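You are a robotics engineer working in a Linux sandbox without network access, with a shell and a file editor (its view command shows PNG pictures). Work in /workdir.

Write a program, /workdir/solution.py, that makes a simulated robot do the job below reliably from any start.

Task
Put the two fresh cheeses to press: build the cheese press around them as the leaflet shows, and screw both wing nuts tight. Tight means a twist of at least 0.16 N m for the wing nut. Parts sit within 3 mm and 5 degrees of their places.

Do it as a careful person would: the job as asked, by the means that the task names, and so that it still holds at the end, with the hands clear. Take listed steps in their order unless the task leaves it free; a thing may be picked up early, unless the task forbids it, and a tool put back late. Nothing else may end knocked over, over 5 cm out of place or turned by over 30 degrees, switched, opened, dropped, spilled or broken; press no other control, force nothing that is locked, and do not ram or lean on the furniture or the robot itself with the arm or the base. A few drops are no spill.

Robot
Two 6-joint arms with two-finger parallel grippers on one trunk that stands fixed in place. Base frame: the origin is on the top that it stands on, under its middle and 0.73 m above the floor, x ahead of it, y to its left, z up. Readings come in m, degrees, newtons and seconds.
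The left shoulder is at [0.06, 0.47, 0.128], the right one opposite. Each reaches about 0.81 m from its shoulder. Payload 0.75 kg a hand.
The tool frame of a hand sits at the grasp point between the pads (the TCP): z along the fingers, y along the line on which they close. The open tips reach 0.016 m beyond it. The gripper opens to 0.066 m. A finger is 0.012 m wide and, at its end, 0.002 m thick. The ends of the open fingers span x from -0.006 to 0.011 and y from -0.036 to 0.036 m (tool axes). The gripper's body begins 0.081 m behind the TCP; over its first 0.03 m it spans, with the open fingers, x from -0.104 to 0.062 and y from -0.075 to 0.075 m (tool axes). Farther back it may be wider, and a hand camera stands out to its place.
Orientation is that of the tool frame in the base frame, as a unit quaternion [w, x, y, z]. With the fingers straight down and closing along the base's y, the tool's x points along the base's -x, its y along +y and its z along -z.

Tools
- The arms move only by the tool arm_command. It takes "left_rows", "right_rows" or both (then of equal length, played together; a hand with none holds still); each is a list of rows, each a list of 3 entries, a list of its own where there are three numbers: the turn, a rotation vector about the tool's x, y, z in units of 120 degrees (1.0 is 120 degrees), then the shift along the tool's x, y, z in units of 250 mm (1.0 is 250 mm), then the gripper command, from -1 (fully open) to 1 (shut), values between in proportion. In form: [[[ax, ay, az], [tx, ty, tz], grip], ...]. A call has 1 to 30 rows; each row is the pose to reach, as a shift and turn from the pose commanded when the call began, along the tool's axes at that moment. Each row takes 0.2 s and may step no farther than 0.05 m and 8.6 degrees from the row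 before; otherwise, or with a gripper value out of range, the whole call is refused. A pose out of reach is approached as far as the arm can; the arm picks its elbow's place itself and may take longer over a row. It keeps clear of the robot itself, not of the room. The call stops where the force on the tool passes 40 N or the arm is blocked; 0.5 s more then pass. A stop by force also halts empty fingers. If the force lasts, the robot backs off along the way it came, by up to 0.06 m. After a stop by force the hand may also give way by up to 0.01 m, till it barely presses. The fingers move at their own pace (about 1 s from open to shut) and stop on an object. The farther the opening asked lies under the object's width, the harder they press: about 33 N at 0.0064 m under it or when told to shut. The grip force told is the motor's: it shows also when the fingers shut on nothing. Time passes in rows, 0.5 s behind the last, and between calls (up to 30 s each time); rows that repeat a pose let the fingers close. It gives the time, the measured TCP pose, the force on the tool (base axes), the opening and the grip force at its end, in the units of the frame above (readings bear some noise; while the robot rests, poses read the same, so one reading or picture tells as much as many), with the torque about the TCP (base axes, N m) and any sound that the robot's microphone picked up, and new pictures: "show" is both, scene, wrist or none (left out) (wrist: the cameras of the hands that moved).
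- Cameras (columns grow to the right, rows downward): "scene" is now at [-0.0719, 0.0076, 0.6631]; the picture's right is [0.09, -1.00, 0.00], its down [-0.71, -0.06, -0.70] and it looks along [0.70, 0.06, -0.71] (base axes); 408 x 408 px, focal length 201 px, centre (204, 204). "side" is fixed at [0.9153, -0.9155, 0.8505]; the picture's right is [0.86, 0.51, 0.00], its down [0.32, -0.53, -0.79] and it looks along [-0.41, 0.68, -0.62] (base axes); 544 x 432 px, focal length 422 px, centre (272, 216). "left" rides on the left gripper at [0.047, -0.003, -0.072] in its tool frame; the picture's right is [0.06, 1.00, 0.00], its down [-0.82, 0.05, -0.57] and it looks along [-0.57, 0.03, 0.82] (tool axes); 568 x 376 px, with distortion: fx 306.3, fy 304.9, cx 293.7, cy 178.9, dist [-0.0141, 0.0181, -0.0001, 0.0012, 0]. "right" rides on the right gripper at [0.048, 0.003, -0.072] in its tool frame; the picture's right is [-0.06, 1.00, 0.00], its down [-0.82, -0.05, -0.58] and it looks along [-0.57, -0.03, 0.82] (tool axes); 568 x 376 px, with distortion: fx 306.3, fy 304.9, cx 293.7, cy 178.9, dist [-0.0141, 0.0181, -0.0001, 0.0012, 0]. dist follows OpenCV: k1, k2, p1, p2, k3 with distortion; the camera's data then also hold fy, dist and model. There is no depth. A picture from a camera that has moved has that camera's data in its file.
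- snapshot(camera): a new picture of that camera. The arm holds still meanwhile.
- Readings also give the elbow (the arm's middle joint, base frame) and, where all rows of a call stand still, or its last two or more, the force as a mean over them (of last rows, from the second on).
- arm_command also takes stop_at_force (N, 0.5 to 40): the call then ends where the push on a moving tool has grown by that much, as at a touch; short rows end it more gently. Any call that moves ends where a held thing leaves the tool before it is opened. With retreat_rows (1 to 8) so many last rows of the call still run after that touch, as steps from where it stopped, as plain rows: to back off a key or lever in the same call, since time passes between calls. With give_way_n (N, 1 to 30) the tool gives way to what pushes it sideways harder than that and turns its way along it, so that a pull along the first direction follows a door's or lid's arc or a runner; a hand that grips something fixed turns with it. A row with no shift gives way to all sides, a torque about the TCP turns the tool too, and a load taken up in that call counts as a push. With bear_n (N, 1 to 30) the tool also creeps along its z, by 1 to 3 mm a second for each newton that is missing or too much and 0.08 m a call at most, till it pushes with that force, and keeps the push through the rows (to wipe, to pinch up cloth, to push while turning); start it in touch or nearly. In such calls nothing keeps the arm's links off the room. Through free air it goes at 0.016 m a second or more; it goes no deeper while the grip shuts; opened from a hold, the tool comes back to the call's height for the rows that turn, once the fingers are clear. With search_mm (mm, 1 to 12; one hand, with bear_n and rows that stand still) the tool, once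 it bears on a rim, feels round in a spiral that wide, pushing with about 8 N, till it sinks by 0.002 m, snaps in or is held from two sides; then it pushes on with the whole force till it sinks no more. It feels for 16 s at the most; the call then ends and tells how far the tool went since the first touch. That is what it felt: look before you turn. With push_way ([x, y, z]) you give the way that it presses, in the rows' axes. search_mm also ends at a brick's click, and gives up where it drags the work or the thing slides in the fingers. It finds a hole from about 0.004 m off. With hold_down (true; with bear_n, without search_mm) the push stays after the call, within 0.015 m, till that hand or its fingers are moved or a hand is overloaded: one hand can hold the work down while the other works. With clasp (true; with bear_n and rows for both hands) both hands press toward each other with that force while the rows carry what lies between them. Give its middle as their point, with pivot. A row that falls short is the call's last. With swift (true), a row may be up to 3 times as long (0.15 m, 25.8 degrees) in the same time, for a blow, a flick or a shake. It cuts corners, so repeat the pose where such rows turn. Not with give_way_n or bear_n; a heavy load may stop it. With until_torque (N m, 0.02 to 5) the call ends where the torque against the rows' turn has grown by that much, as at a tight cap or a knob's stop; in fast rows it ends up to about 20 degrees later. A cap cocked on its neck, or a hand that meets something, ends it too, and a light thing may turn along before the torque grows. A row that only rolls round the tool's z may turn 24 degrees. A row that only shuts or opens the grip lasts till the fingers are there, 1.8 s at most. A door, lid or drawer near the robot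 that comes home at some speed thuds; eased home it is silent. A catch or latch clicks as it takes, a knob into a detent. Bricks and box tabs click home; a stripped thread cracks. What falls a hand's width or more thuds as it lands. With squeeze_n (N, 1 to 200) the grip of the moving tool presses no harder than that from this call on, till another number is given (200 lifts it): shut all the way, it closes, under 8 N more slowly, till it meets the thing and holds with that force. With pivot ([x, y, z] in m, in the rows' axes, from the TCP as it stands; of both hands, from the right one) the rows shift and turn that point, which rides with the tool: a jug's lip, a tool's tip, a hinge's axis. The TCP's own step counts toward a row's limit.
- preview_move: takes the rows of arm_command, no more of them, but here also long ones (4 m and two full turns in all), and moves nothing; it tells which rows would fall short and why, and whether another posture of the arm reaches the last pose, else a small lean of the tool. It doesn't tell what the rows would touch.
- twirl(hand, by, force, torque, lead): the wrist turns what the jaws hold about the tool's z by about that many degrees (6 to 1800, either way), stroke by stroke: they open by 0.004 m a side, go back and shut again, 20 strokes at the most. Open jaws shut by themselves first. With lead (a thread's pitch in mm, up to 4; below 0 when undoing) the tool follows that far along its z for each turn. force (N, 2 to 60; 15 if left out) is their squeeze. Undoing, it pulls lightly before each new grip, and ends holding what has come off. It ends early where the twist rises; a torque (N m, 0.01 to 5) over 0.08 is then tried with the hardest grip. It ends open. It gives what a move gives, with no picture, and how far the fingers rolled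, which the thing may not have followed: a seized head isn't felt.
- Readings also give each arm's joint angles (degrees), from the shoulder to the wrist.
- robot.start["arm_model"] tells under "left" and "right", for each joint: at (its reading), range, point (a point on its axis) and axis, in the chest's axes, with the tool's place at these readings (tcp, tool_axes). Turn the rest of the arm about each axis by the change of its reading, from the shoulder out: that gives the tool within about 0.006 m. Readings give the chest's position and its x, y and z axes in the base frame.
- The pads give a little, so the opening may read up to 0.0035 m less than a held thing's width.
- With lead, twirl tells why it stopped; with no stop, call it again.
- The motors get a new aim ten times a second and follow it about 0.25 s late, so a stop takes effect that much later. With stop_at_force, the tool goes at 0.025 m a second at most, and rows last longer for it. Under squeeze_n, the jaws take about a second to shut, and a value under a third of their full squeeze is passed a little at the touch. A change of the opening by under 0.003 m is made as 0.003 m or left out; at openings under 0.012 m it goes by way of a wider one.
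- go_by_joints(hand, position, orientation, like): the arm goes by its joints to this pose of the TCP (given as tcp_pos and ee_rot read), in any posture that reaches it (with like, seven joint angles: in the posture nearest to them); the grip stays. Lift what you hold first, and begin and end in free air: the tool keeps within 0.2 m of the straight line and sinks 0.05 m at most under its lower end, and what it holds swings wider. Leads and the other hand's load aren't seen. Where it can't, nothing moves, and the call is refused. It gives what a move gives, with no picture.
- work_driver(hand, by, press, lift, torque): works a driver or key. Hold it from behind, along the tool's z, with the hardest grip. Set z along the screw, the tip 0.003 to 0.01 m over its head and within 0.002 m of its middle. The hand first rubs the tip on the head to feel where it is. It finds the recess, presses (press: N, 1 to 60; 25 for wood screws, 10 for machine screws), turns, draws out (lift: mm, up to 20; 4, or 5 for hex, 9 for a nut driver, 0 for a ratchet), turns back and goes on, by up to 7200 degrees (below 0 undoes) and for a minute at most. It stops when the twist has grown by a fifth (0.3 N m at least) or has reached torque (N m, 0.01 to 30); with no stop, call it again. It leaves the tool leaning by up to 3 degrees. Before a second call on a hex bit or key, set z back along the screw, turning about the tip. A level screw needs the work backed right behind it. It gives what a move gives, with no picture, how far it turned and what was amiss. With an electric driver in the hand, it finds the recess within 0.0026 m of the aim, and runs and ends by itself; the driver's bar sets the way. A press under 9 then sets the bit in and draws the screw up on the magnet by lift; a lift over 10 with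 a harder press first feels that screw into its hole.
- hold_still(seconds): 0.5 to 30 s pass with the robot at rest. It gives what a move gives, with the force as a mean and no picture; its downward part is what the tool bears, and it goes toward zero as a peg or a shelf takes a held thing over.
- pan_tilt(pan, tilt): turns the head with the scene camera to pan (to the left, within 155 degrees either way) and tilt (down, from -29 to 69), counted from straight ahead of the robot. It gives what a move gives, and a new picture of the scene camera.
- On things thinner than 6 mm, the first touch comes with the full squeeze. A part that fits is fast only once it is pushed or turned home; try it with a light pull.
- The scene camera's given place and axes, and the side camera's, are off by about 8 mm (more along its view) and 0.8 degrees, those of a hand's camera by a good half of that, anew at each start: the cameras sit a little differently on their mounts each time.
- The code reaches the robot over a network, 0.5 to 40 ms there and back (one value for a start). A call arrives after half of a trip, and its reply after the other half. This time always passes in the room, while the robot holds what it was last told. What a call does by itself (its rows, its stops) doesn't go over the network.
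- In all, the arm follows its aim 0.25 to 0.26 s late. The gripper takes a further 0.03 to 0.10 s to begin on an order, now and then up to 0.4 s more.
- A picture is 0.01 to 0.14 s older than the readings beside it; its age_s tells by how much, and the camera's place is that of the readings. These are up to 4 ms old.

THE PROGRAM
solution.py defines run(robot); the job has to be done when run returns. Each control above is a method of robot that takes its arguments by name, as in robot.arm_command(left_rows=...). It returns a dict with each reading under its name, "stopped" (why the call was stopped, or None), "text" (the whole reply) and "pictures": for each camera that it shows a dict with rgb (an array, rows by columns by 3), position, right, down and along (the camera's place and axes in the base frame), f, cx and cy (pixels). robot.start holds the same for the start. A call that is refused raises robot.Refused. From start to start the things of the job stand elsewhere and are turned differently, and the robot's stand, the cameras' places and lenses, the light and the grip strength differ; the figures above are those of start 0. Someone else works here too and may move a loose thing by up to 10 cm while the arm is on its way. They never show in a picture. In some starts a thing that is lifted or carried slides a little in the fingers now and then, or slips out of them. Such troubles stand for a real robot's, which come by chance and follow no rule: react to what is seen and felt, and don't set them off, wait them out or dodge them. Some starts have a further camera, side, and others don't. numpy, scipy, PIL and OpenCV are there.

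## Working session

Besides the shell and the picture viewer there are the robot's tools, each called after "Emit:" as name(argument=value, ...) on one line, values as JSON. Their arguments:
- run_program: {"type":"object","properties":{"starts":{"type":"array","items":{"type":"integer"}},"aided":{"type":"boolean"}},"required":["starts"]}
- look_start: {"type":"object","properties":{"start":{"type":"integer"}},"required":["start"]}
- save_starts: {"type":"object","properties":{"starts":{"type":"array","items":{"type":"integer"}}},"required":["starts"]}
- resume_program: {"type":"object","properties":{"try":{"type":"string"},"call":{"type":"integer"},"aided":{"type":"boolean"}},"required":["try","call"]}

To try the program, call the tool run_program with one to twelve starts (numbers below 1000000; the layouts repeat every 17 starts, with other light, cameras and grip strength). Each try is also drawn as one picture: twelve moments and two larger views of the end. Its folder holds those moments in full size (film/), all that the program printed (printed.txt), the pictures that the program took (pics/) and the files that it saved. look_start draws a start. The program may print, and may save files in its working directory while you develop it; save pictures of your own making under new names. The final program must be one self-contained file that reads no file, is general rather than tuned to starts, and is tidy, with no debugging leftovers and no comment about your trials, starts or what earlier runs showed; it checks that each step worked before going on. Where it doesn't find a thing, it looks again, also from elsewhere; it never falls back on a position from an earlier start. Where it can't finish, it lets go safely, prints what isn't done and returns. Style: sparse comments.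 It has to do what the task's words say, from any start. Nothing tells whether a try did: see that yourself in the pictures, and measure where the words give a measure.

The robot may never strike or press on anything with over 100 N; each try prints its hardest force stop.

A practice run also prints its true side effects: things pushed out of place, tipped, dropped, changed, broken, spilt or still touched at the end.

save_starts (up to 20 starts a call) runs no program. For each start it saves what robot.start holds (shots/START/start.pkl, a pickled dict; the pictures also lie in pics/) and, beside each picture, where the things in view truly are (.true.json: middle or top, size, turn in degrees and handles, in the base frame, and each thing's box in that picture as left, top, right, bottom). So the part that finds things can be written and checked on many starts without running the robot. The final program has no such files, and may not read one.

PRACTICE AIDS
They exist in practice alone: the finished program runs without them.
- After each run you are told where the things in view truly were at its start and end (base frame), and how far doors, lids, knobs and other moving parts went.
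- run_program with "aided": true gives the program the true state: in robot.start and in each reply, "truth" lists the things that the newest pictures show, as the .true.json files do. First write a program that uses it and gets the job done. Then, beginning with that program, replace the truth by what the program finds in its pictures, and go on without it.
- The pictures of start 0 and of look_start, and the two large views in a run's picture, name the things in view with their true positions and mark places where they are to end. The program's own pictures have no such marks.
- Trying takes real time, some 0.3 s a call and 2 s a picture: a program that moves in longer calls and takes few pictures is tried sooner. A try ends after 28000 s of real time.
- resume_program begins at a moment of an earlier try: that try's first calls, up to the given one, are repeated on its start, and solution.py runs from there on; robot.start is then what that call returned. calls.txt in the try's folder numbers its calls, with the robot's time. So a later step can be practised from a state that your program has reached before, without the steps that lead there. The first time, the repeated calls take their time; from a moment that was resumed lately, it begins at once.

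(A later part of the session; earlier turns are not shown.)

View /workdir/dev/sides_a.png

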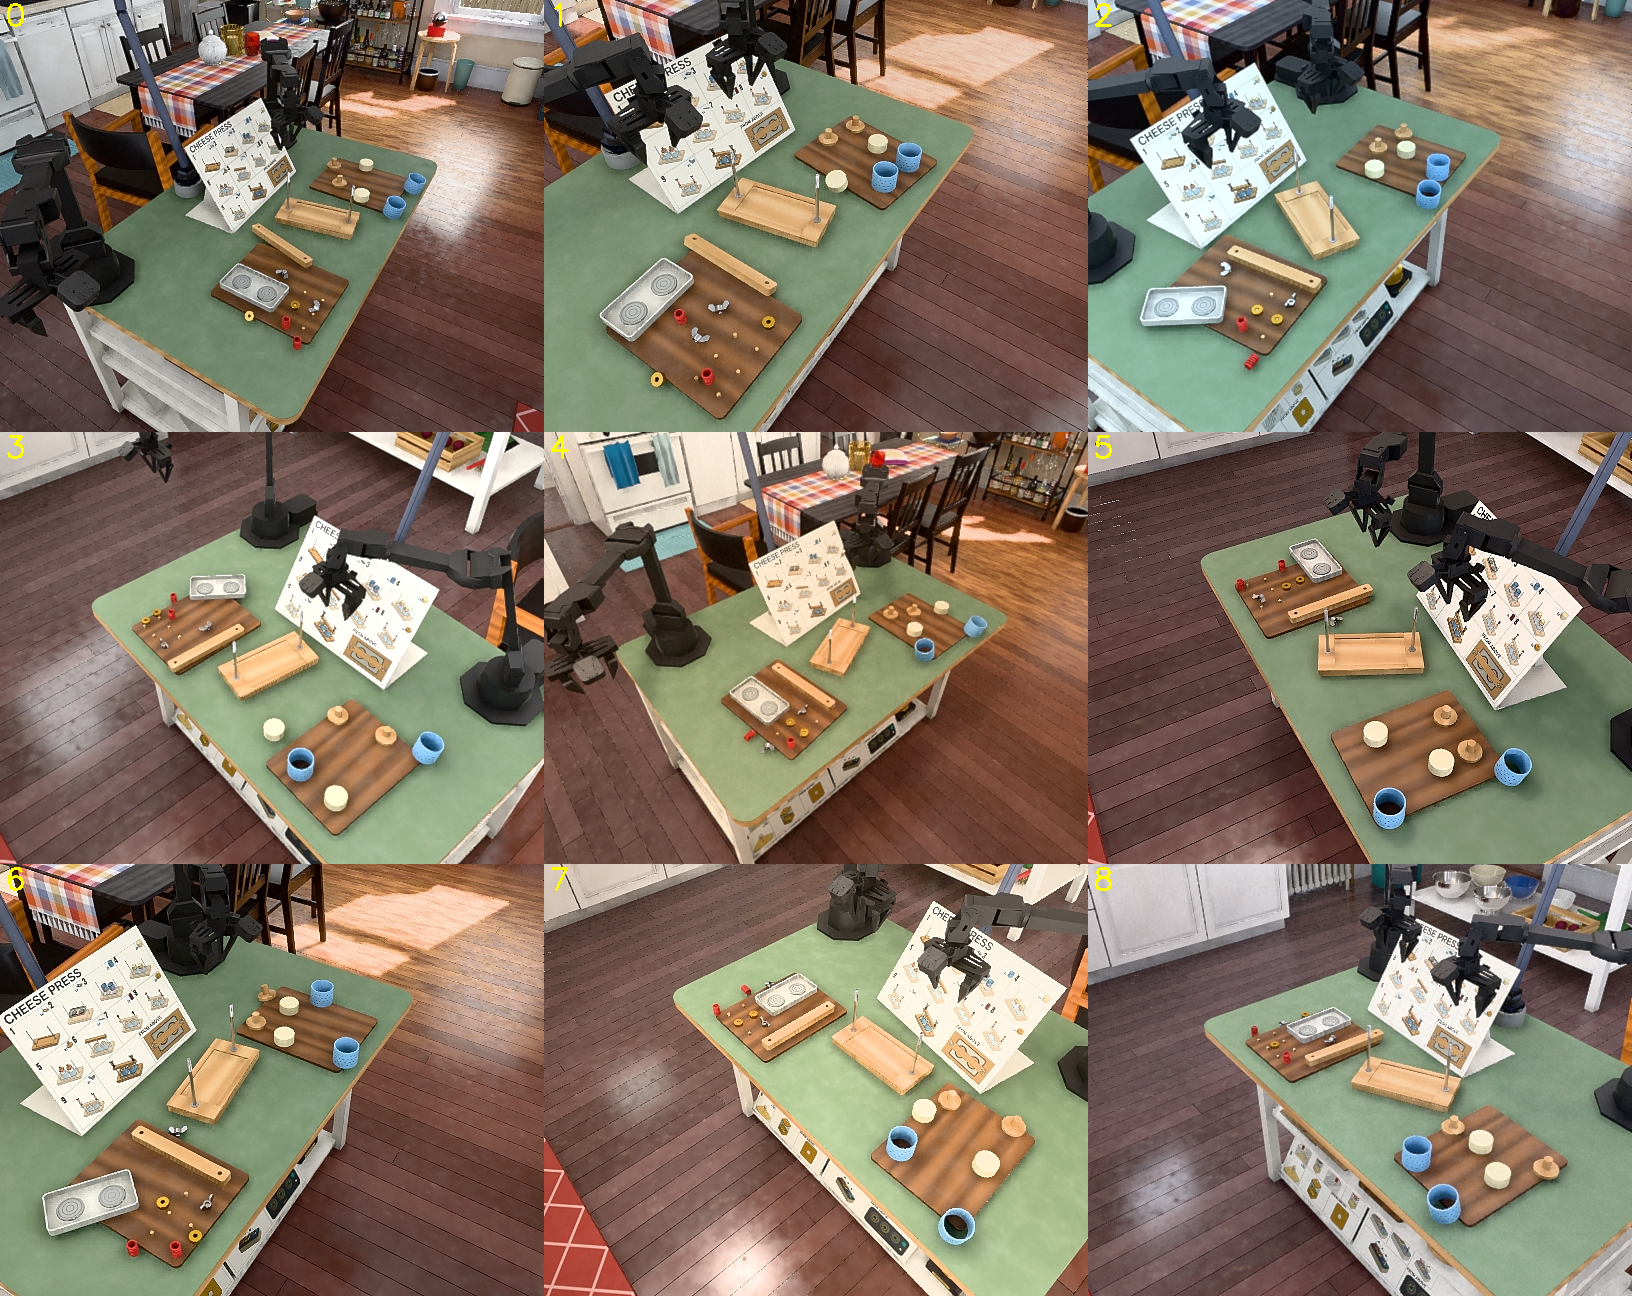

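View /workdir/dev/sides_b.png

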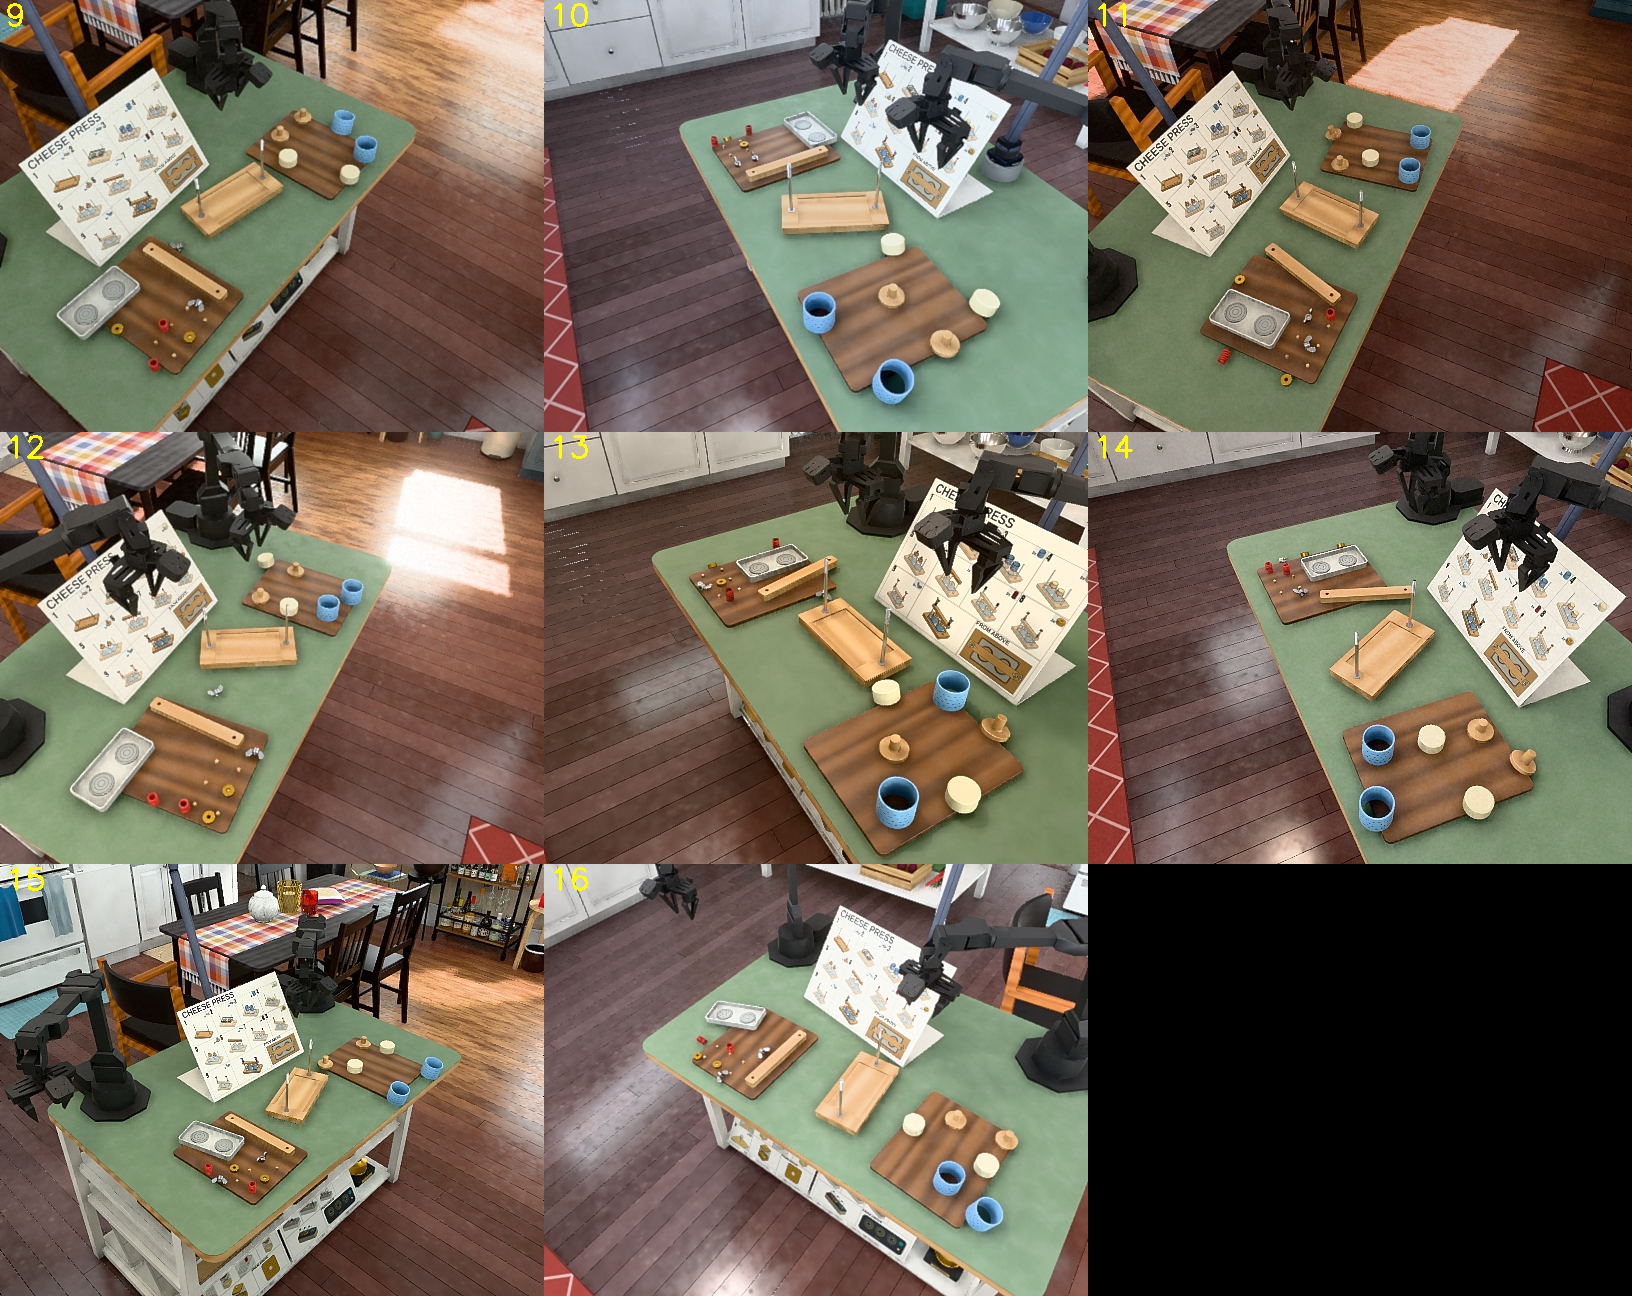

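```bash
cd /workdir; which gcc g++ cc clang; pip list 2>/dev/null; cat > solution.py <<'E'
import numpy as np, pickle, os, time
from scipy.spatial.transform import Rotation as Rot
DOWN=np.diag([-1.,1,-1])
def Rz(a): return Rot.from_euler('z',a,degrees=True).as_matrix()
def Ry(a): return Rot.from_euler('y',a,degrees=True).as_matrix()
def quat(R):
    x,y,z,w=Rot.from_matrix(R).as_quat(); return [w,x,y,z]
def mat(q): return Rot.from_quat([q[1],q[2],q[3],q[0]]).as_matrix()
def run(robot):
    print(os.getcwd(), os.listdir('.'), os.path.exists('/workdir/dev'), os.cpu_count())
    print([m for m in dir(robot) if not m.startswith('_')])
    s=robot.start
    print(s.keys()); print(s.get('truth'))
    cmd={h:(np.array(s[h+'_tcp_pos']),mat(s[h+'_ee_rot'])) for h in('left','right')}
    log=[]
    def move(h,p,R,show='wrist',g=-1):
        p0,R0=cmd[h]; p=np.array(p,float)
        rv=Rot.from_matrix(R0.T@R).as_rotvec(degrees=True); d=R0.T@(p-p0)
        n=int(max(np.linalg.norm(rv)/8,np.linalg.norm(d)/.04))+1
        rows=[[list(rv*k/n/120),list(d*k/n/.25),g] for k in range(1,n+1)]
        t=time.time()
        r=robot.arm_command(**{h+'_rows':rows},show=show)
        cmd[h]=(p,R); log.append(r)
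        print('---',h,p,time.time()-t); print(r['text'])
        return r
    move('left',[.45,.14,.33],DOWN,'none')
    move('left',[.45,.14,.33],Rz(90)@DOWN,'none')
    move('left',[.45,.10,.33],Rz(180)@DOWN)
    for y in (0.22,0.13,0.04,-0.03):
        move('left',[.32,y,.26],Ry(15)@Rz(180)@DOWN)
    for y in (-0.03,0.04,0.13,0.22):
        move('left',[.35,y,.19],Ry(15)@Rz(180)@DOWN)
    print(log[-1].keys())
    pickle.dump(log,open('log.pkl','wb'))
E
```

```text
which: no gcc in (/usr/local/sbin:/usr/local/bin:/usr/sbin:/usr/bin:/sbin:/bin)
which: no g++ in (/usr/local/sbin:/usr/local/bin:/usr/sbin:/usr/bin:/sbin:/bin)
which: no cc in (/usr/local/sbin:/usr/local/bin:/usr/sbin:/usr/bin:/sbin:/bin)
which: no clang in (/usr/local/sbin:/usr/local/bin:/usr/sbin:/usr/bin:/sbin:/bin)
```

Emit:
run_program(starts=[7], aided=true)

```text
start 7: the program ran to its end; ended at 14 s after 11 calls; force stops 0; side effects: none; picture: runs/003_start7/film.png
truly, at the start (base frame, m): cheese press base middle [0.429, 0.048, 0.08], turned 91.0 degrees; whey pan middle [0.47, -0.295, 0.019], turned -180.0 degrees; press bar middle [0.525, -0.17, 0.019], turned -180.0 degrees; cheese hoop middle [0.606, 0.275, 0.034], turned -162.0 degrees; fresh cheese middle [0.496, 0.247, 0.025], turned 63.0 degrees; cheese follower middle [0.42, 0.264, 0.028], turned 94.0 degrees; press spring middle [0.665, -0.367, 0.025], turned -144.0 degrees; spring collar middle [0.645, -0.29, 0.015], turned 90.0 degrees; cheese hoop middle [0.664, 0.468, 0.03], turned -175.0 degrees; fresh cheese middle [0.504, 0.424, 0.025], turned -20.0 degrees; cheese follower middle [0.369, 0.406, 0.028], turned -17.0 degrees; press spring middle [0.542, -0.4, 0.009], turned 178.0 degrees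; spring collar middle [0.593, -0.29, 0.015], turned 90.0 degrees; wing nut middle [0.472, -0.375, 0.009], turned -156.0 degrees; wing nut middle [0.593, -0.238, 0.021], turned 90.0 degrees; leaflet middle [0.208, 0.105, 0.133], turned 81.0 degrees
truly, at the end (base frame, m): cheese press base middle [0.429, 0.048, 0.08], turned 91.0 degrees; whey pan middle [0.47, -0.295, 0.019], turned -180.0 degrees; press bar middle [0.525, -0.17, 0.019], turned -180.0 degrees; cheese hoop middle [0.606, 0.275, 0.034], turned -162.0 degrees; fresh cheese middle [0.496, 0.247, 0.025], turned 63.0 degrees; cheese follower middle [0.42, 0.264, 0.028], turned 94.0 degrees; press spring middle [0.665, -0.367, 0.025], turned -144.0 degrees; spring collar middle [0.645, -0.29, 0.015], turned 90.0 degrees; cheese hoop middle [0.664, 0.468, 0.03], turned -175.0 degrees; fresh cheese middle [0.504, 0.424, 0.025], turned -20.0 degrees; cheese follower middle [0.369, 0.406, 0.028], turned -17.0 degrees; press spring middle [0.542, -0.4, 0.009], turned 178.0 degrees; spring collar middle [0.593, -0.29, 0.015], turned 90.0 degrees; wing nut middle [0.472, -0.375, 0.009], turned -156.0 degrees; wing nut middle [0.593, -0.238, 0.021], turned 90.0 degrees; cheese hoop board middle [0.512, 0.351, 0.005], turned 94.0 degrees
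-0.2]
right_moment: [0.0, 0.0, 0.02]
right_grip_width: 0.066
right_finger_force: 0.1
right_joint angles: [51.0, 11.5, 0.0, 69.5, 0.0, 100.2, 50.5]
right_elbow: [0.134, -0.3779, 0.4101]
left joints allow a turn about the tool's z of: [320.0, -20.0]
chest position: [0.0001, -0.0001, 0.1281]
chest axes: [[1.0, 0.0, 0.0], [0.0, 1.0, 0.0], [0.0, 0.0, 1.0]]
head pan, tilt: [5.4, 53.0]
--- left [0.35 0.13 0.19] 1.1294281482696533
time: 13.1
left_tcp_pos: [0.4132, 0.2387, 0.1513]
left_ee_rot: [-0.08, 0.77, -0.625, -0.104]
left_force: [-2.8, 1.7, -1.2]
left_moment: [-0.06, 0.04, 0.0]
left_grip_width: 0.066
left_finger_force: 0.0
left_joint angles: [37.7, 21.2, 0.0, 76.8, -9.4, 93.6, 139.8]
left_elbow: [0.1901, 0.37, 0.3859]
right_tcp_pos: [0.3184, -0.1511, 0.2574]
right_ee_rot: [-0.006, -0.003, 1.0, -0.008]
right_force: [0.2, -0.2, 0.2]
right_moment: [0.0, 0.02, -0.01]
right_grip_width: 0.066
right_finger_force: 0.0
right_joint angles: [51.0, 11.5, 0.0, 69.5, 0.0, 100.2, 50.5]
right_elbow: [0.134, -0.3779, 0.4101]
left joints allow a turn about the tool's z of: [310.0, -30.0]
chest position: [0.0001, -0.0001, 0.1281]
chest axes: [[1.0, 0.0, 0.0], [0.0, 1.0, 0.0], [0.0, 0.0, 1.0]]
head pan, tilt: [5.4, 53.0]
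--- left [0.35 0.22 0.19] 1.0665078163146973
time: 14.2
left_tcp_pos: [0.5017, 0.2555, 0.1495]
left_ee_rot: [-0.078, 0.769, -0.626, -0.105]
left_force: [-3.7, 3.0, -1.2]
left_moment: [-0.05, 0.01, 0.04]
left_grip_width: 0.066
left_finger_force: 0.0
left_joint angles: [30.2, 36.3, 0.0, 52.2, -10.9, 101.8, 130.6]
left_elbow: [0.2549, 0.3569, 0.335]
right_tcp_pos: [0.3184, -0.1511, 0.2574]
right_ee_rot: [-0.006, -0.003, 1.0, -0.008]
right_force: [0.4, 0.6, -0.1]
right_moment: [-0.02, 0.01, -0.03]
right_grip_width: 0.066
right_finger_force: 0.1
right_joint angles: [51.0, 11.5, 0.0, 69.5, 0.0, 100.2, 50.5]
right_elbow: [0.134, -0.3779, 0.4101]
left joints allow a turn about the tool's z of: [300.0, -40.0]
chest position: [0.0001, -0.0001, 0.1281]
chest axes: [[1.0, 0.0, 0.0], [0.0, 1.0, 0.0], [0.0, 0.0, 1.0]]
head pan, tilt: [5.4, 53.0]
dict_keys(['stopped', 'text', 'time', 'left_tcp_pos', 'left_ee_rot', 'left_force', 'left_moment', 'left_grip_width', 'left_finger_force', 'left_joint angles', 'left_elbow', 'right_tcp_pos', 'right_ee_rot', 'right_force', 'right_moment', 'right_grip_width', 'right_finger_force', 'right_joint angles', 'right_elbow', "left joints allow a turn about the tool's z of", 'chest position', 'chest axes', 'head pan, tilt', 'truth', 'pictures'])
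```

```bash
cd /workdir; ls -R runs/003_start7 | head -60; cat runs/003_start7/calls.txt; head -c 1800 runs/003_start7/printed.txt; echo; grep -E "^---|^left_tcp|^left_ee|^left_joint|left joints|short|reach|stop" runs/003_start7/printed.txt
```

```text
runs/003_start7:
calls.txt
film
film.png
log.pkl
pics
printed.txt
solution.py

runs/003_start7/film:
00_0s.png
01_0s.png
02_5s.png
03_5s.png
04_5s.png
05_5s.png
06_11s.png
07_11s.png
08_11s.png
09_11s.png
10_14s.png
11_14s.png

runs/003_start7/pics:
000_left.json
000_left.png
000_right.json
000_right.png
000_scene.json
000_scene.png
000_side.json
000_side.png
003_left.json
003_left.png
005_left.json
005_left.png
006_left.json
006_left.png
007_left.json
007_left.png
008_left.json
008_left.png
009_left.json
009_left.png
011_left.json
011_left.png
012_left.json
012_left.png
013_left.json
013_left.png
1 1.5 s arm_command
2 4.5 s arm_command
3 5.4 s arm_command
4 7.0 s arm_command
5 8.1 s arm_command
6 9.2 s arm_command
7 10.2 s arm_command
8 11.1 s arm_command
9 12.0 s arm_command
10 13.1 s arm_command
11 14.2 s arm_command
/workdir/runs/003_start7 ['.link', 'solution.py', 'printed.txt', 'pics'] True 2
['Refused', 'start']
dict_keys(['stopped', 'text', 'time', 'left_tcp_pos', 'left_ee_rot', 'left_force', 'left_moment', 'left_grip_width', 'left_finger_force', 'left_joint angles', 'left_elbow', 'right_tcp_pos', 'right_ee_rot', 'right_force', 'right_moment', 'right_grip_width', 'right_finger_force', 'right_joint angles', 'right_elbow', 'chest position', 'chest axes', 'head pan, tilt', 'truth', 'pictures', 'arm_model'])
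[{'name': 'cheese press base', 'centre': [0.429, 0.048, 0.08], 'size': [0.25, 0.12, 0.161], 'yaw': 91.0, 'tilt': 0, 'foot_top_z': [0.0, 0.161]}, {'name': 'whey pan', 'centre': [0.47, -0.295, 0.019], 'size': [0.17, 0.09, 0.018], 'yaw': -180.0, 'tilt': 0, 'foot_top_z': [0.01, 0.028]}, {'name': 'press bar', 'centre': [0.525, -0.17, 0.019], 'size': [0.24, 0.03, 0.018], 'yaw': -180.0, 'tilt': 0, 'foot_top_z': [0.01, 0.028]}, {'name': 'cheese hoop', 'centre': [0.606, 0.275, 0.034], 'size': [0.06, 0.06, 0.048], 'yaw': -162.0, 'tilt': 0, 'foot_top_z': [0.01, 0.058]}, {'name': 'fresh cheese', 'centre': [0.496, 0.247, 0.025], 'size': [0.051, 0.051, 0.03], 'yaw': 63.0, 'tilt': 0, 'foot_top_z': [0.01, 0.04]}, {'name': 'cheese follower', 'centre': [0.42, 0.264, 0.028], 'size': [0.052, 0.052, 0.036], 'yaw': 94.0, 'tilt': 0, 'foot_top_z': [0.01, 0.046]}, {'name': 'press spring', 'centre': [0.665, -0.367, 0.025], 'size': [0.02, 0.02, 0.03], 'yaw': -144.0, 'tilt': 0, 'foot_top_z': [0.01, 0.04]}, {'name': 'spring collar', 'centre': [0.645, -0.29, 0.015], 'size': [0.024, 0.024, 0.01], 'yaw': 90.0, 'tilt': 0, 'foot_top_z': [0.01, 0.02]}, {'name': 'cheese hoop', 'centre': [0.664, 0.468, 0.03], 'size': [0.06, 0.06, 0.048], 'yaw': -175.0, 'tilt': 13, 'foot_top_z': [-0.002, 0.062]}, {'name': 'fresh ch
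dict_keys(['stopped', 'text', 'time', 'left_tcp_pos', 'left_ee_rot', 'left_force', 'left_moment', 'left_grip_width', 'left_finger_force', 'left_joint angles', 'left_elbow', 'right_tcp_pos', 'right_ee_rot', 'right_force', 'right_moment', 'right_grip_width', 'right_finger_force', 'right_joint angles', 'right_elbow', 'chest position', 'chest axes', 'head pan, tilt', 'truth', 'pictures', 'arm_model'])
--- left [0.45 0.14 0.33] 0.9790196418762207
left_tcp_pos: [0.4116, 0.1341, 0.2841]
left_ee_rot: [-0.006, -0.001, 1.0, 0.004]
left_joint angles: [43.7, 40.0, 0.0, 16.8, 0.1, 124.1, 43.8]
left hand out of reach, approached as far as the arm can: row 4 (row 4: joint 5 at its end (1 is at the shoulder); short by 0.024 m and 0.0 degrees)
left joints allow a turn about the tool's z of: [210.0, -130.0]
--- left [0.45 0.14 0.33] 1.802372694015503
left_tcp_pos: [0.4089, 0.1359, 0.2867]
left_ee_rot: [-0.002, -0.703, 0.711, 0.008]
left_joint angles: [43.7, 38.2, 0.0, 19.6, 0.3, 123.1, 133.1]
left joints allow a turn about the tool's z of: [300.0, -40.0]
--- left [0.45 0.1  0.33] 1.3057708740234375
left_tcp_pos: [0.4094, 0.1356, 0.2921]
left_ee_rot: [0.001, 0.774, -0.633, -0.002]
left_joint angles: [43.7, 40.4, 0.0, 14.2, 0.1, 125.6, 145.2]
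left hand out of reach, approached as far as the arm can: row 2 (row 2: joint 5 at its end (1 is at the shoulder); short by 0.002 m and 3.0 degrees)
left joints allow a turn about the tool's z of: [320.0, -30.0]
--- left [0.32 0.22 0.26] 1.7751319408416748
left_tcp_pos: [0.4981, 0.2849, 0.2262]
left_ee_rot: [-0.078, 0.771, -0.624, -0.097]
left_joint angles: [27.5, 33.3, 0.0, 42.5, -11.9, 112.9, 125.6]
left joints allow a turn about the tool's z of: [300.0, -50.0]
--- left [0.32 0.13 0.26] 1.1708247661590576
left_tcp_pos: [0.4129, 0.2665, 0.2178]
left_ee_rot: [-0.08, 0.766, -0.628, -0.107]
left_joint angles: [34.9, 17.3, 0.0, 70.2, -10.3, 104.0, 134.6]
left joints allow a turn about the tool's z of: [310.0, -40.0]
--- left [0.32 0.04 0.26] 1.1004199981689453
left_tcp_pos: [0.3249, 0.2479, 0.2188]
left_ee_rot: [-0.082, 0.767, -0.628, -0.105]
left_joint angles: [44.7, 5.7, 0.0, 86.0, -8.3, 101.1, 145.3]
left joints allow a turn about the tool's z of: [320.0, -30.0]
--- left [ 0.32 -0.03  0.26] 1.0121009349822998
left_tcp_pos: [0.2569, 0.2345, 0.2193]
left_ee_rot: [-0.084, 0.767, -0.628, -0.103]
left_joint angles: [54.2, -0.9, 0.0, 94.1, -6.3, 100.7, 155.1]
left joints allow a turn about the tool's z of: [330.0, -20.0]
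--- left [ 0.35 -0.03  0.19] 1.1266765594482422
left_tcp_pos: [0.2704, 0.2092, 0.1678]
left_ee_rot: [-0.082, 0.774, -0.623, -0.079]
left_joint angles: [55.0, 4.0, 0.0, 97.7, -6.5, 89.7, 158.1]
left joints allow a turn about the tool's z of: [330.0, -10.0]
--- left [0.35 0.04 0.19] 1.1683423519134521
left_tcp_pos: [0.3247, 0.2212, 0.15]
left_ee_rot: [-0.082, 0.769, -0.625, -0.103]
left_joint angles: [47.4, 10.9, 0.0, 92.3, -7.5, 89.9, 150.0]
left joints allow a turn about the tool's z of: [320.0, -20.0]
--- left [0.35 0.13 0.19] 1.1294281482696533
left_tcp_pos: [0.4132, 0.2387, 0.1513]
left_ee_rot: [-0.08, 0.77, -0.625, -0.104]
left_joint angles: [37.7, 21.2, 0.0, 76.8, -9.4, 93.6, 139.8]
left joints allow a turn about the tool's z of: [310.0, -30.0]
--- left [0.35 0.22 0.19] 1.0665078163146973
left_tcp_pos: [0.5017, 0.2555, 0.1495]
left_ee_rot: [-0.078, 0.769, -0.626, -0.105]
left_joint angles: [30.2, 36.3, 0.0, 52.2, -10.9, 101.8, 130.6]
left joints allow a turn about the tool's z of: [300.0, -40.0]
dict_keys(['stopped', 'text', 'time', 'left_tcp_pos', 'left_ee_rot', 'left_force', 'left_moment', 'left_grip_width', 'left_finger_force', 'left_joint angles', 'left_elbow', 'right_tcp_pos', 'right_ee_rot', 'right_force', 'right_moment', 'right_grip_width', 'right_finger_force', 'right_joint angles', 'right_elbow', "left joints allow a turn about the tool's z of", 'chest position', 'chest axes', 'head pan, tilt', 'truth', 'pictures'])
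```

```bash
cd /workdir; cat > dev/kin.py <<'E'
import numpy as np
from scipy.spatial.transform import Rotation as Rot
DOWN=np.diag([-1.,1,-1])
def Rx(a): return Rot.from_euler('x',a,degrees=True).as_matrix()
def Ry(a): return Rot.from_euler('y',a,degrees=True).as_matrix()
def Rz(a): return Rot.from_euler('z',a,degrees=True).as_matrix()
def quat(R):
    x,y,z,w=Rot.from_matrix(R).as_quat(); return [w,x,y,z]
def mat(q): return Rot.from_quat([q[1],q[2],q[3],q[0]]).as_matrix()
SH={'left':np.array([.06,.47,.128]),'right':np.array([.06,-.47,.128])}
SG={'left':np.array([-1,1,1,-1,1,-1.]),'right':np.array([1,1,1,1,1,1.])}
def six(q7): return np.array(q7)[[0,1,3,4,5,6]]
TOOL=np.array([[0,0,1],[0,1,0],[-1,0,0.]])
def fk(h,q):
    a=np.asarray(q)*SG[h]
    R=Rz(a[0])@Ry(a[1]); p=SH[h]+R@[.06,0,.3]
    R=R@Ry(a[2]-90); p=p+R@[.3,0,0]
    R=R@Rx(a[3])@Ry(a[4])@Rx(a[5]); p=p+R@[.2,0,0]
    return p,R@TOOL
if __name__=='__main__':
    import pickle
    for r in pickle.load(open('runs/003_start7/log.pkl','rb'))[::2]:
        for h in SH:
            p,R=fk(h,six(r[h+'_joint angles']))
            print(h,np.round((p-r[h+'_tcp_pos'])*1000,1),np.round(Rot.from_matrix(R.T@mat(r[h+'_ee_rot'])).as_rotvec(degrees=True),1))
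    for s in range(17):
        st=pickle.load(open(f'shots/{s}/start.pkl','rb'))
        print(s,[(c,p['f'],p.get('fy'),p['cx'],p['cy'],p.get('dist'),p['rgb'].shape) for c,p in st['pictures'].items() if c=='left'],st['pictures']['scene']['f'],st['pictures']['scene']['position'])
        for h in SH:
            p=st['pictures'][h];R=mat(st[h+'_ee_rot']); print('    ',h,np.round(R.T@(p['position']-st[h+'_tcp_pos']),4),np.round(R.T@p['along'],3),np.round(R.T@p['right'],3),p['f'],p['cx'],p['cy'])
E
python3 dev/kin.py
```

```text
left [ 0.1 -0.6 -0.6] [ 0.1 -0.  -0.1]
right [ 0.1  0.4 -0.1] [ 0.1 -0.   0.2]
left [ 0.3 -0.2 -0.7] [-0.1  0.  -0. ]
right [ 0.1  0.3 -0.5] [-0.  -0.1  0.2]
left [ 0.1 -0.4 -1. ] [ 0.1 -0.  -0.1]
right [ 0.1  0.3 -0.5] [-0.  -0.1  0.2]
left [ 0.1 -0.7 -0.1] [ 0.  -0.  -0.1]
right [ 0.1  0.3 -0.5] [-0.  -0.1  0.2]
left [ 0.1 -0.6 -0.4] [ 0.  -0.1 -0.1]
right [ 0.1  0.3 -0.5] [-0.  -0.1  0.2]
left [ 0.4  0.  -0.6] [-0.1 -0.1 -0. ]
right [ 0.1  0.3 -0.4] [-0.  -0.1  0.2]
0 [('left', 306.3, 304.9, 293.7, 178.9, array([-0.0141,  0.0181, -0.0001,  0.0012,  0.    ]), (376, 568, 3))] 200.6 [-0.0719  0.0076  0.6631]
     left [ 0.047  -0.0029 -0.072 ] [-0.575  0.035  0.818] [ 0.059  0.998 -0.001] 306.3 293.7 178.9
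     right [ 0.0481  0.0021 -0.0725] [-0.575 -0.034  0.817] [-0.06   0.998 -0.001] 306.3 293.7 178.9
1 [('left', 306.3, 304.9, 293.7, 178.9, array([-0.0141,  0.0181, -0.0001,  0.0012,  0.    ]), (376, 568, 3))] 192.5 [-0.0714  0.0062  0.6638]
     left [ 0.0475 -0.0027 -0.0718] [-0.574  0.036  0.818] [0.062 0.998 0.   ] 306.3 293.7 178.9
     right [ 0.047   0.0034 -0.0725] [-0.574 -0.034  0.818] [-0.059  0.998 -0.   ] 306.3 293.7 178.9
2 [('left', 306.3, 304.9, 293.7, 178.9, array([-0.0141,  0.0181, -0.0001,  0.0012,  0.    ]), (376, 568, 3))] 171.1 [-0.0713 -0.0121  0.6649]
     left [ 0.0477 -0.0032 -0.072 ] [-0.573  0.038  0.818] [ 0.062  0.998 -0.002] 306.3 293.7 178.9
     right [ 0.0477  0.0036 -0.0721] [-0.573 -0.033  0.819] [-0.058  0.998 -0.   ] 306.3 293.7 178.9
3 [('left', 306.3, 304.9, 293.7, 178.9, array([-0.0141,  0.0181, -0.0001,  0.0012,  0.    ]), (376, 568, 3))] 186.5 [-0.0826  0.0046  0.6483]
     left [ 0.0472 -0.0027 -0.0723] [-0.574  0.035  0.818] [ 0.06   0.998 -0.   ] 306.3 293.7 178.9
     right [ 0.0474  0.0023 -0.0721] [-0.575 -0.035  0.817] [-0.061  0.998  0.   ] 306.3 293.7 178.9
4 [('left', 306.3, 304.9, 293.7, 178.9, array([-0.0141,  0.0181, -0.0001,  0.0012,  0.    ]), (376, 568, 3))] 177.5 [-0.0791 -0.0073  0.6528]
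     left [ 0.0478 -0.0023 -0.0717] [-0.575  0.033  0.818] [0.06  0.998 0.001] 306.3 293.7 178.9
     right [ 0.0468  0.003  -0.0723] [-0.574 -0.034  0.818] [-0.059  0.998  0.001] 306.3 293.7 178.9
5 [('left', 306.3, 304.9, 293.7, 178.9, array([-0.0141,  0.0181, -0.0001,  0.0012,  0.    ]), (376, 568, 3))] 212.0 [-0.0737 -0.0031  0.6598]
     left [ 0.0479 -0.0029 -0.0721] [-0.575  0.033  0.818] [0.058 0.998 0.   ] 306.3 293.7 178.9
     right [ 0.0467  0.0041 -0.0708] [-0.575 -0.035  0.817] [-0.061  0.998 -0.   ] 306.3 293.7 178.9
6 [('left', 306.3, 304.9, 293.7, 178.9, array([-0.0141,  0.0181, -0.0001,  0.0012,  0.    ]), (376, 568, 3))] 199.5 [-0.0782  0.004   0.6537]
     left [ 0.0475 -0.0029 -0.0719] [-0.575  0.033  0.818] [0.059 0.998 0.001] 306.3 293.7 178.9
     right [ 0.0471  0.0026 -0.0723] [-0.573 -0.036  0.818] [-0.061  0.998  0.001] 306.3 293.7 178.9
7 [('left', 306.3, 304.9, 293.7, 178.9, array([-0.0141,  0.0181, -0.0001,  0.0012,  0.    ]), (376, 568, 3))] 167.6 [-0.08    0.0075  0.6517]
     left [ 0.0476 -0.0031 -0.0718] [-0.575  0.037  0.818] [ 0.06   0.998 -0.003] 306.3 293.7 178.9
     right [ 0.0481  0.0039 -0.0726] [-0.573 -0.033  0.819] [-0.06   0.998 -0.002] 306.3 293.7 178.9
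8 [('left', 306.3, 304.9, 293.7, 178.9, array([-0.0141,  0.0181, -0.0001,  0.0012,  0.    ]), (376, 568, 3))] 173.1 [-0.0803  0.0067  0.6512]
     left [ 0.0473 -0.0033 -0.0721] [-0.574  0.036  0.818] [ 0.061  0.998 -0.001] 306.3 293.7 178.9
     right [ 0.0487  0.0029 -0.0728] [-0.574 -0.033  0.818] [-0.059  0.998 -0.001] 306.3 293.7 178.9
9 [('left', 306.3, 304.9, 293.7, 178.9, array([-0.0141,  0.0181, -0.0001,  0.0012,  0.    ]), (376, 568, 3))] 180.8 [-0.0796  0.0047  0.6518]
     left [ 0.0474 -0.0034 -0.0723] [-0.573  0.033  0.819] [0.058 0.998 0.001] 306.3 293.7 178.9
     right [ 0.0478  0.0036 -0.0721] [-0.573 -0.036  0.819] [-0.06   0.998  0.001] 306.3 293.7 178.9
10 [('left', 306.3, 304.9, 293.7, 178.9, array([-0.0141,  0.0181, -0.0001,  0.0012,  0.    ]), (376, 568, 3))] 198.9 [-0.0752 -0.0079  0.6582]
     left [ 0.0458 -0.0024 -0.0698] [-0.574  0.036  0.818] [ 0.061  0.998 -0.001] 306.3 293.7 178.9
     right [ 0.0467  0.0023 -0.0729] [-0.575 -0.034  0.818] [-0.059  0.998  0.   ] 306.3 293.7 178.9
11 [('left', 306.3, 304.9, 293.7, 178.9, array([-0.0141,  0.0181, -0.0001,  0.0012,  0.    ]), (376, 568, 3))] 162.7 [-0.0714 -0.0017  0.6634]
     left [ 0.0479 -0.0031 -0.0722] [-0.572  0.034  0.819] [ 0.059  0.998 -0.   ] 306.3 293.7 178.9
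     right [ 0.0477  0.0041 -0.0724] [-0.572 -0.035  0.82 ] [-0.061  0.998  0.001] 306.3 293.7 178.9
12 [('left', 306.3, 304.9, 293.7, 178.9, array([-0.0141,  0.0181, -0.0001,  0.0012,  0.    ]), (376, 568, 3))] 196.8 [-0.0738 -0.0016  0.6598]
     left [ 0.047  -0.0035 -0.072 ] [-0.573  0.034  0.819] [0.06  0.998 0.001] 306.3 293.7 178.9
     right [ 0.0484  0.0021 -0.0725] [-0.573 -0.036  0.818] [-0.062  0.998  0.001] 306.3 293.7 178.9
13 [('left', 306.3, 304.9, 293.7, 178.9, array([-0.0141,  0.0181, -0.0001,  0.0012,  0.    ]), (376, 568, 3))] 209.6 [-0.0755 -0.0083  0.6577]
     left [ 0.0472 -0.0031 -0.0721] [-0.574  0.035  0.818] [0.062 0.998 0.   ] 306.3 293.7 178.9
     right [ 0.0478  0.0022 -0.0722] [-0.574 -0.034  0.818] [-0.06   0.998  0.   ] 306.3 293.7 178.9
14 [('left', 306.3, 304.9, 293.7, 178.9, array([-0.0141,  0.0181, -0.0001,  0.0012,  0.    ]), (376, 568, 3))] 161.9 [-0.0729  0.0088  0.6617]
     left [ 0.0476 -0.003  -0.0722] [-0.573  0.036  0.818] [ 0.06   0.998 -0.001] 306.3 293.7 178.9
     right [ 0.0484  0.0034 -0.0724] [-0.572 -0.034  0.819] [-0.06   0.998 -0.   ] 306.3 293.7 178.9
15 [('left', 306.3, 304.9, 293.7, 178.9, array([-0.0141,  0.0181, -0.0001,  0.0012,  0.    ]), (376, 568, 3))] 181.5 [-0.0833 -0.0068  0.6478]
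     left [ 0.0477 -0.0025 -0.0722] [-0.574  0.034  0.818] [0.06  0.998 0.   ] 306.3 293.7 178.9
     right [ 0.0476  0.0037 -0.0723] [-0.574 -0.033  0.818] [-0.061  0.998 -0.002] 306.3 293.7 178.9
16 [('left', 306.3, 304.9, 293.7, 178.9, array([-0.0141,  0.0181, -0.0001,  0.0012,  0.    ]), (376, 568, 3))] 189.7 [-7.710e-02 -2.000e-04  6.549e-01]
     left [ 0.0478 -0.0032 -0.0719] [-0.575  0.033  0.818] [0.06  0.998 0.001] 306.3 293.7 178.9
     right [ 0.0484  0.0031 -0.072 ] [-0.573 -0.036  0.818] [-0.06   0.998  0.002] 306.3 293.7 178.9
```

```bash
cd /workdir; cat >> dev/kin.py <<'E'
LO=np.array([-175,-104,2,-175,-105,-175.]);HI=np.array([175,70,178,175,126,175.])
def ik(h,p,R,near=None):
    """elbow-up solution; None if out of reach"""
    M=R@TOOL.T; w=np.asarray(p)-.2*R[:,2]-SH[h]
    a0=np.degrees(np.arctan2(w[1],w[0])); r=np.hypot(w[0],w[1]); d=np.linalg.norm(w)
    L1=np.hypot(.06,.3);L2=.3
    if d>L1+L2: return None
    el=np.degrees(np.arctan2(w[2],r)+np.arccos((L1**2+d*d-L2**2)/(2*L1*d)))
    a1=90-el-np.degrees(np.arctan2(.06,.3))
    a2=180-np.degrees(np.arccos((L1**2+L2**2-d*d)/(2*L1*L2)))+np.degrees(np.arctan2(.06,.3))
    W=(Rz(a0)@Ry(a1+a2-90)).T@M
    e=Rot.from_matrix(W).as_euler('XYX',degrees=True)
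    q=np.array([a0,a1,a2,*e])*SG[h]
    return q
E
python3 - <<'E'
import re
s=open('/workdir/dev/kin.py').read()
i=s.index("if __name__"); j=s.index("LO=np")
open('/workdir/dev/kin.py','w').write(s[:i]+s[j:])
E
cat > dev/ex.py <<'E'
import numpy as np, pickle, time
from kin import *
class Ex:
    def __init__(s,robot):
        s.robot=robot; s.r=robot.start; s.log=[dict(kind='start',r=robot.start)]
        s.cmd={h:(np.array(s.r[h+'_tcp_pos']),mat(s.r[h+'_ee_rot'])) for h in SH}
        s.g={h:-1 for h in SH}; s.truth={}
        s.note()
    def note(s):
        for t in s.r.get('truth') or []:
            s.truth.setdefault(t['name'],[])
            L=s.truth[t['name']]
            L[:]=[o for o in L if np.linalg.norm(np.subtract(o['centre'],t['centre']))>.012]+[t]
    def call(s,name,tag='',**kw):
        s.r=r=getattr(s.robot,name)(**kw); s.note()
        s.log.append(dict(kind=name,tag=tag,kw=kw,r=r,cmd=dict(s.cmd)))
        extra=[l for l in r['text'].split('\n') if not l.startswith(('time','left_','right_','chest','head pan')) and 'joints allow' not in l]
        if extra or r['stopped']: print('   !',len(s.log)-1,r['stopped'],extra)
        return r
    def pose(s,h): return np.array(s.r[h+'_tcp_pos']),mat(s.r[h+'_ee_rot'])
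    def rep(s,h,tag=''):
        p,R=s.pose(h); pc,Rc=s.cmd[h]; r=s.r
        print(len(s.log)-1,tag,h[0],'t',r['time'],'p',p,'err',np.round((p-pc)*1e3,1),np.round(Rot.from_matrix(R@Rc.T).as_rotvec(degrees=True),1),'F',r[h+'_force'],'M',r[h+'_moment'],'w',r[h+'_grip_width'],r[h+'_finger_force'],'q',six(r[h+'_joint angles']))
    def goto(s,h,p,R,tag=''):
        q=ik(h,p,R); kw={}
        if q is not None: kw['like']=[q[0],q[1],0,*q[2:]]
        s.cmd[h]=(np.array(p,float),R)
        try: s.call('go_by_joints',tag,hand=h,position=list(p),orientation=quat(R),**kw)
        except s.robot.Refused as e: print('refused',tag,e,q); return False
        s.rep(h,tag); return True
    def move(s,h,p,R=None,g=None,show='none',tag='',step=.04,hold=0,rstep=8,**kw):
        p0,R0=s.cmd[h]; p=np.array(p,float); R=R0 if R is None else R
        if g is not None: s.g[h]=g
        rv=Rot.from_matrix(R0.T@R).as_rotvec(degrees=True); d=R0.T@(p-p0)
        n=int(max(np.linalg.norm(rv)/rstep,np.linalg.norm(d)/step))+1
        rows=[[list(rv*k/n/120),list(d*k/n/.25),s.g[h]] for k in range(1,n+1)]
        rows+=rows[-1:]*hold
        s.cmd[h]=(p,R)
        s.call('arm_command',tag,**{h+'_rows':rows},show=show,**kw); s.rep(h,tag)
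        return s.r
    def snap(s,c,tag=''): return s.call('snapshot',tag,camera=c)
    def save(s): pickle.dump(s.log,open('log.pkl','wb'))
def lean(h,p,tilt,yaw=0):
    """tool leaning outward from the shoulder by tilt, rolled by yaw"""
    d=np.asarray(p)-SH[h]; az=np.degrees(np.arctan2(d[1],d[0]))
    return Rz(az)@Ry(-tilt)@Rz(yaw)@DOWN
E
cat > solution.py <<'E'
import sys; sys.path.insert(0,'/workdir/dev')
from ex import *
def run(robot):
    e=Ex(robot)
    try:
        e.goto('right',[.36,-.42,.2],DOWN)
        for p in ([.36,.24,.2],[.36,.12,.2],[.29,.24,.15],[.29,.14,.15],[.32,.24,.1],[.25,.2,.2],[.27,.09,.2]):
            e.goto('left',p,Rz(181)@DOWN); e.snap('left','leaflet')
        e.goto('left',[.36,.35,.2],DOWN)
        for p in ([.36,-.1,.2],[.30,-.05,.2],[.32,-.02,.2]):
            e.goto('right',p,Rz(175)@DOWN); e.snap('right','leaflet')
    finally: e.save()
E
```

```text
(no output)
```

Emit:
run_program(starts=[7], aided=true)

```text
start 7: the program ran to its end; ended at 19 s after 22 calls; force stops 0; side effects: none; picture: runs/004_start7/film.png
truly, at the start (base frame, m): cheese press base middle [0.429, 0.048, 0.08], turned 91.0 degrees; whey pan middle [0.47, -0.295, 0.019], turned -180.0 degrees; press bar middle [0.525, -0.17, 0.019], turned -180.0 degrees; cheese hoop middle [0.606, 0.275, 0.034], turned -162.0 degrees; fresh cheese middle [0.496, 0.247, 0.025], turned 63.0 degrees; cheese follower middle [0.42, 0.264, 0.028], turned 94.0 degrees; press spring middle [0.665, -0.367, 0.025], turned -144.0 degrees; spring collar middle [0.645, -0.29, 0.015], turned 90.0 degrees; cheese hoop middle [0.664, 0.468, 0.03], turned -175.0 degrees; fresh cheese middle [0.504, 0.424, 0.025], turned -20.0 degrees; cheese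 follower middle [0.369, 0.406, 0.028], turned -17.0 degrees; press spring middle [0.542, -0.4, 0.009], turned 178.0 degrees; spring collar middle [0.593, -0.29, 0.015], turned 90.0 degrees; wing nut middle [0.472, -0.375, 0.009], turned -156.0 degrees; wing nut middle [0.593, -0.238, 0.021], turned 90.0 degrees; leaflet middle [0.208, 0.105, 0.133], turned 81.0 degrees
truly, at the end (base frame, m): cheese press base middle [0.429, 0.048, 0.08], turned 91.0 degrees; whey pan middle [0.47, -0.295, 0.019], turned -180.0 degrees; press bar middle [0.525, -0.17, 0.019], turned -180.0 degrees; cheese hoop middle [0.606, 0.275, 0.034], turned -162.0 degrees; fresh cheese middle [0.496, 0.247, 0.025], turned 63.0 degrees; cheese follower middle [0.42, 0.264, 0.028], turned 94.0 degrees; press spring middle [0.665, -0.367, 0.025], turned -144.0 degrees; spring collar middle [0.645, -0.29, 0.015], turned 90.0 degrees; cheese hoop middle [0.664, 0.468, 0.03], turned -175.0 degrees; fresh cheese middle [0.504, 0.424, 0.025], turned -20.0 degrees; cheese follower middle [0.369, 0.406, 0.028], turned -17.0 degrees; press spring middle [0.542, -0.4, 0.009], turned 178.0 degrees; spring collar middle [0.593, -0.29, 0.015], turned 90.0 degrees; wing nut middle [0.472, -0.375, 0.009], turned -156.0 degrees; wing nut middle [0.593, -0.238, 0.021], turned 90.0 degrees; leaflet middle [0.198, 0.11, 0.133], turned 83.0 degrees
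0.4186  0.1944] err [ 0.8  1.4 -5.6] [-0.3  1.3 -0.2] F [2.3, 0.3, 0.3] M [0.02, 0.02, -0.02] w 0.066 0.1 q [ 9.800e+00 -8.800e+00  1.064e+02 -1.000e-01  8.380e+01  9.900e+00]
2  l t 4.7 p [0.3599 0.2378 0.1904] err [-0.1 -2.2 -9.6] [1.1 1.3 0. ] F [1.9, -1.7, 0.7] M [0.01, -0.01, 0.02] w 0.066 0.0 q [ 3.780e+01  5.200e+00  9.080e+01 -1.000e-01  8.560e+01 -1.412e+02]
   ! 3 None ['taken']
4  l t 5.9 p [0.3585 0.1231 0.1909] err [-1.5  3.1 -9.1] [ 1.1  0.9 -0.2] F [-2.3, 1.9, -1.4] M [-0.02, -0.01, 0.0] w 0.066 0.1 q [ 4.930e+01  2.100e+01  6.830e+01 -1.000e-01  9.220e+01 -1.299e+02]
   ! 5 None ['taken']
6  l t 7.5 p [0.29   0.2386 0.1448] err [ 0.  -1.4 -5.2] [0.8 0.8 0.4] F [2.5, -2.8, 2.4] M [0.04, 0.32, 0.01] w 0.066 0.0 q [  45.2   -3.2  109.9    0.    74.4 -133.5]
   ! 7 None ['taken']
8  l t 8.6 p [0.2879 0.145  0.1423] err [-2.1  5.  -7.7] [ 1.3  0.8 -0.1] F [-1.1, 3.2, 0.1] M [0.03, -0.03, 0.01] w 0.066 0.1 q [ 5.500e+01  9.900e+00  9.380e+01 -1.000e-01  7.760e+01 -1.242e+02]
   ! 9 None ['taken']
10  l t 9.7 p [0.3194 0.2395 0.0928] err [-0.6 -0.5 -7.2] [1.1 1.  0.3] F [2.4, -2.5, 0.7] M [0.05, 0.32, 0.09] w 0.066 0.0 q [ 4.170e+01  4.300e+00  1.115e+02 -1.000e-01  6.570e+01 -1.370e+02]
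   ! 11 None ['taken']
12  l t 10.8 p [0.2496 0.2028 0.1873] err [ -0.4   2.8 -12.7] [ 1.9  1.3 -0.1] F [-0.9, 0.2, -1.0] M [-0.02, 0.01, -0.03] w 0.066 0.2 q [  54.7   -3.9  102.5   -0.2   83.6 -124.4]
   ! 13 None ['taken']
14  l t 12.0 p [0.2698 0.0945 0.1911] err [-0.2  4.5 -8.9] [ 1.4  0.6 -0.1] F [-1.5, 3.0, -1.6] M [0.02, -0.02, -0.01] w 0.066 0.0 q [ 6.090e+01  1.510e+01  7.710e+01 -1.000e-01  8.930e+01 -1.183e+02]
   ! 15 None ['taken']
16  l t 14.5 p [0.3609 0.3479 0.1927] err [ 0.9 -2.1 -7.3] [ 0.6  1.3 -1. ] F [2.1, -1.2, 0.5] M [0.02, -0.04, 0.0] w 0.066 0.0 q [ 2.210e+01 -5.100e+00  1.027e+02 -1.000e-01  8.390e+01  2.110e+01]
17  r t 16.9 p [ 0.3591 -0.1025  0.1907] err [-0.9 -2.5 -9.3] [-1.1  0.9 -0.5] F [-2.4, -2.9, -1.4] M [0.04, -0.01, -0.05] w 0.066 0.1 q [ 5.090e+01  2.450e+01  6.280e+01 -1.000e-01  9.400e+01 -1.237e+02]
   ! 18 None ['taken']
19  r t 17.8 p [ 0.2973 -0.0515  0.1908] err [-2.7 -1.5 -9.2] [-1.2  0.5  0.6] F [-1.6, -3.6, -2.1] M [0.02, 0.01, 0.04] w 0.066 0.0 q [  60.5   26.3   59.8   -0.2   95.1 -115.2]
   ! 20 None ['taken']
21  r t 18.9 p [ 0.3173 -0.0212  0.1895] err [ -2.7  -1.2 -10.5] [-1.3  0.6  0.3] F [-2.9, -4.0, -2.0] M [0.04, -0.03, 0.04] w 0.066 0.0 q [  60.3   37.    42.    -0.2  102.4 -115.1]
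   ! 22 None ['taken']
```

```bash
cd /workdir; d=$(ls -d runs/*|tail -1); echo $d; ls $d/pics/*.png
```

```text
runs/004_start7
runs/004_start7/pics/000_left.png
runs/004_start7/pics/000_right.png
runs/004_start7/pics/000_scene.png
runs/004_start7/pics/000_side.png
runs/004_start7/pics/003_left.png
runs/004_start7/pics/006_left.png
runs/004_start7/pics/008_left.png
runs/004_start7/pics/010_left.png
runs/004_start7/pics/012_left.png
runs/004_start7/pics/014_left.png
runs/004_start7/pics/017_left.png
runs/004_start7/pics/020_right.png
runs/004_start7/pics/023_right.png
runs/004_start7/pics/025_right.png
```

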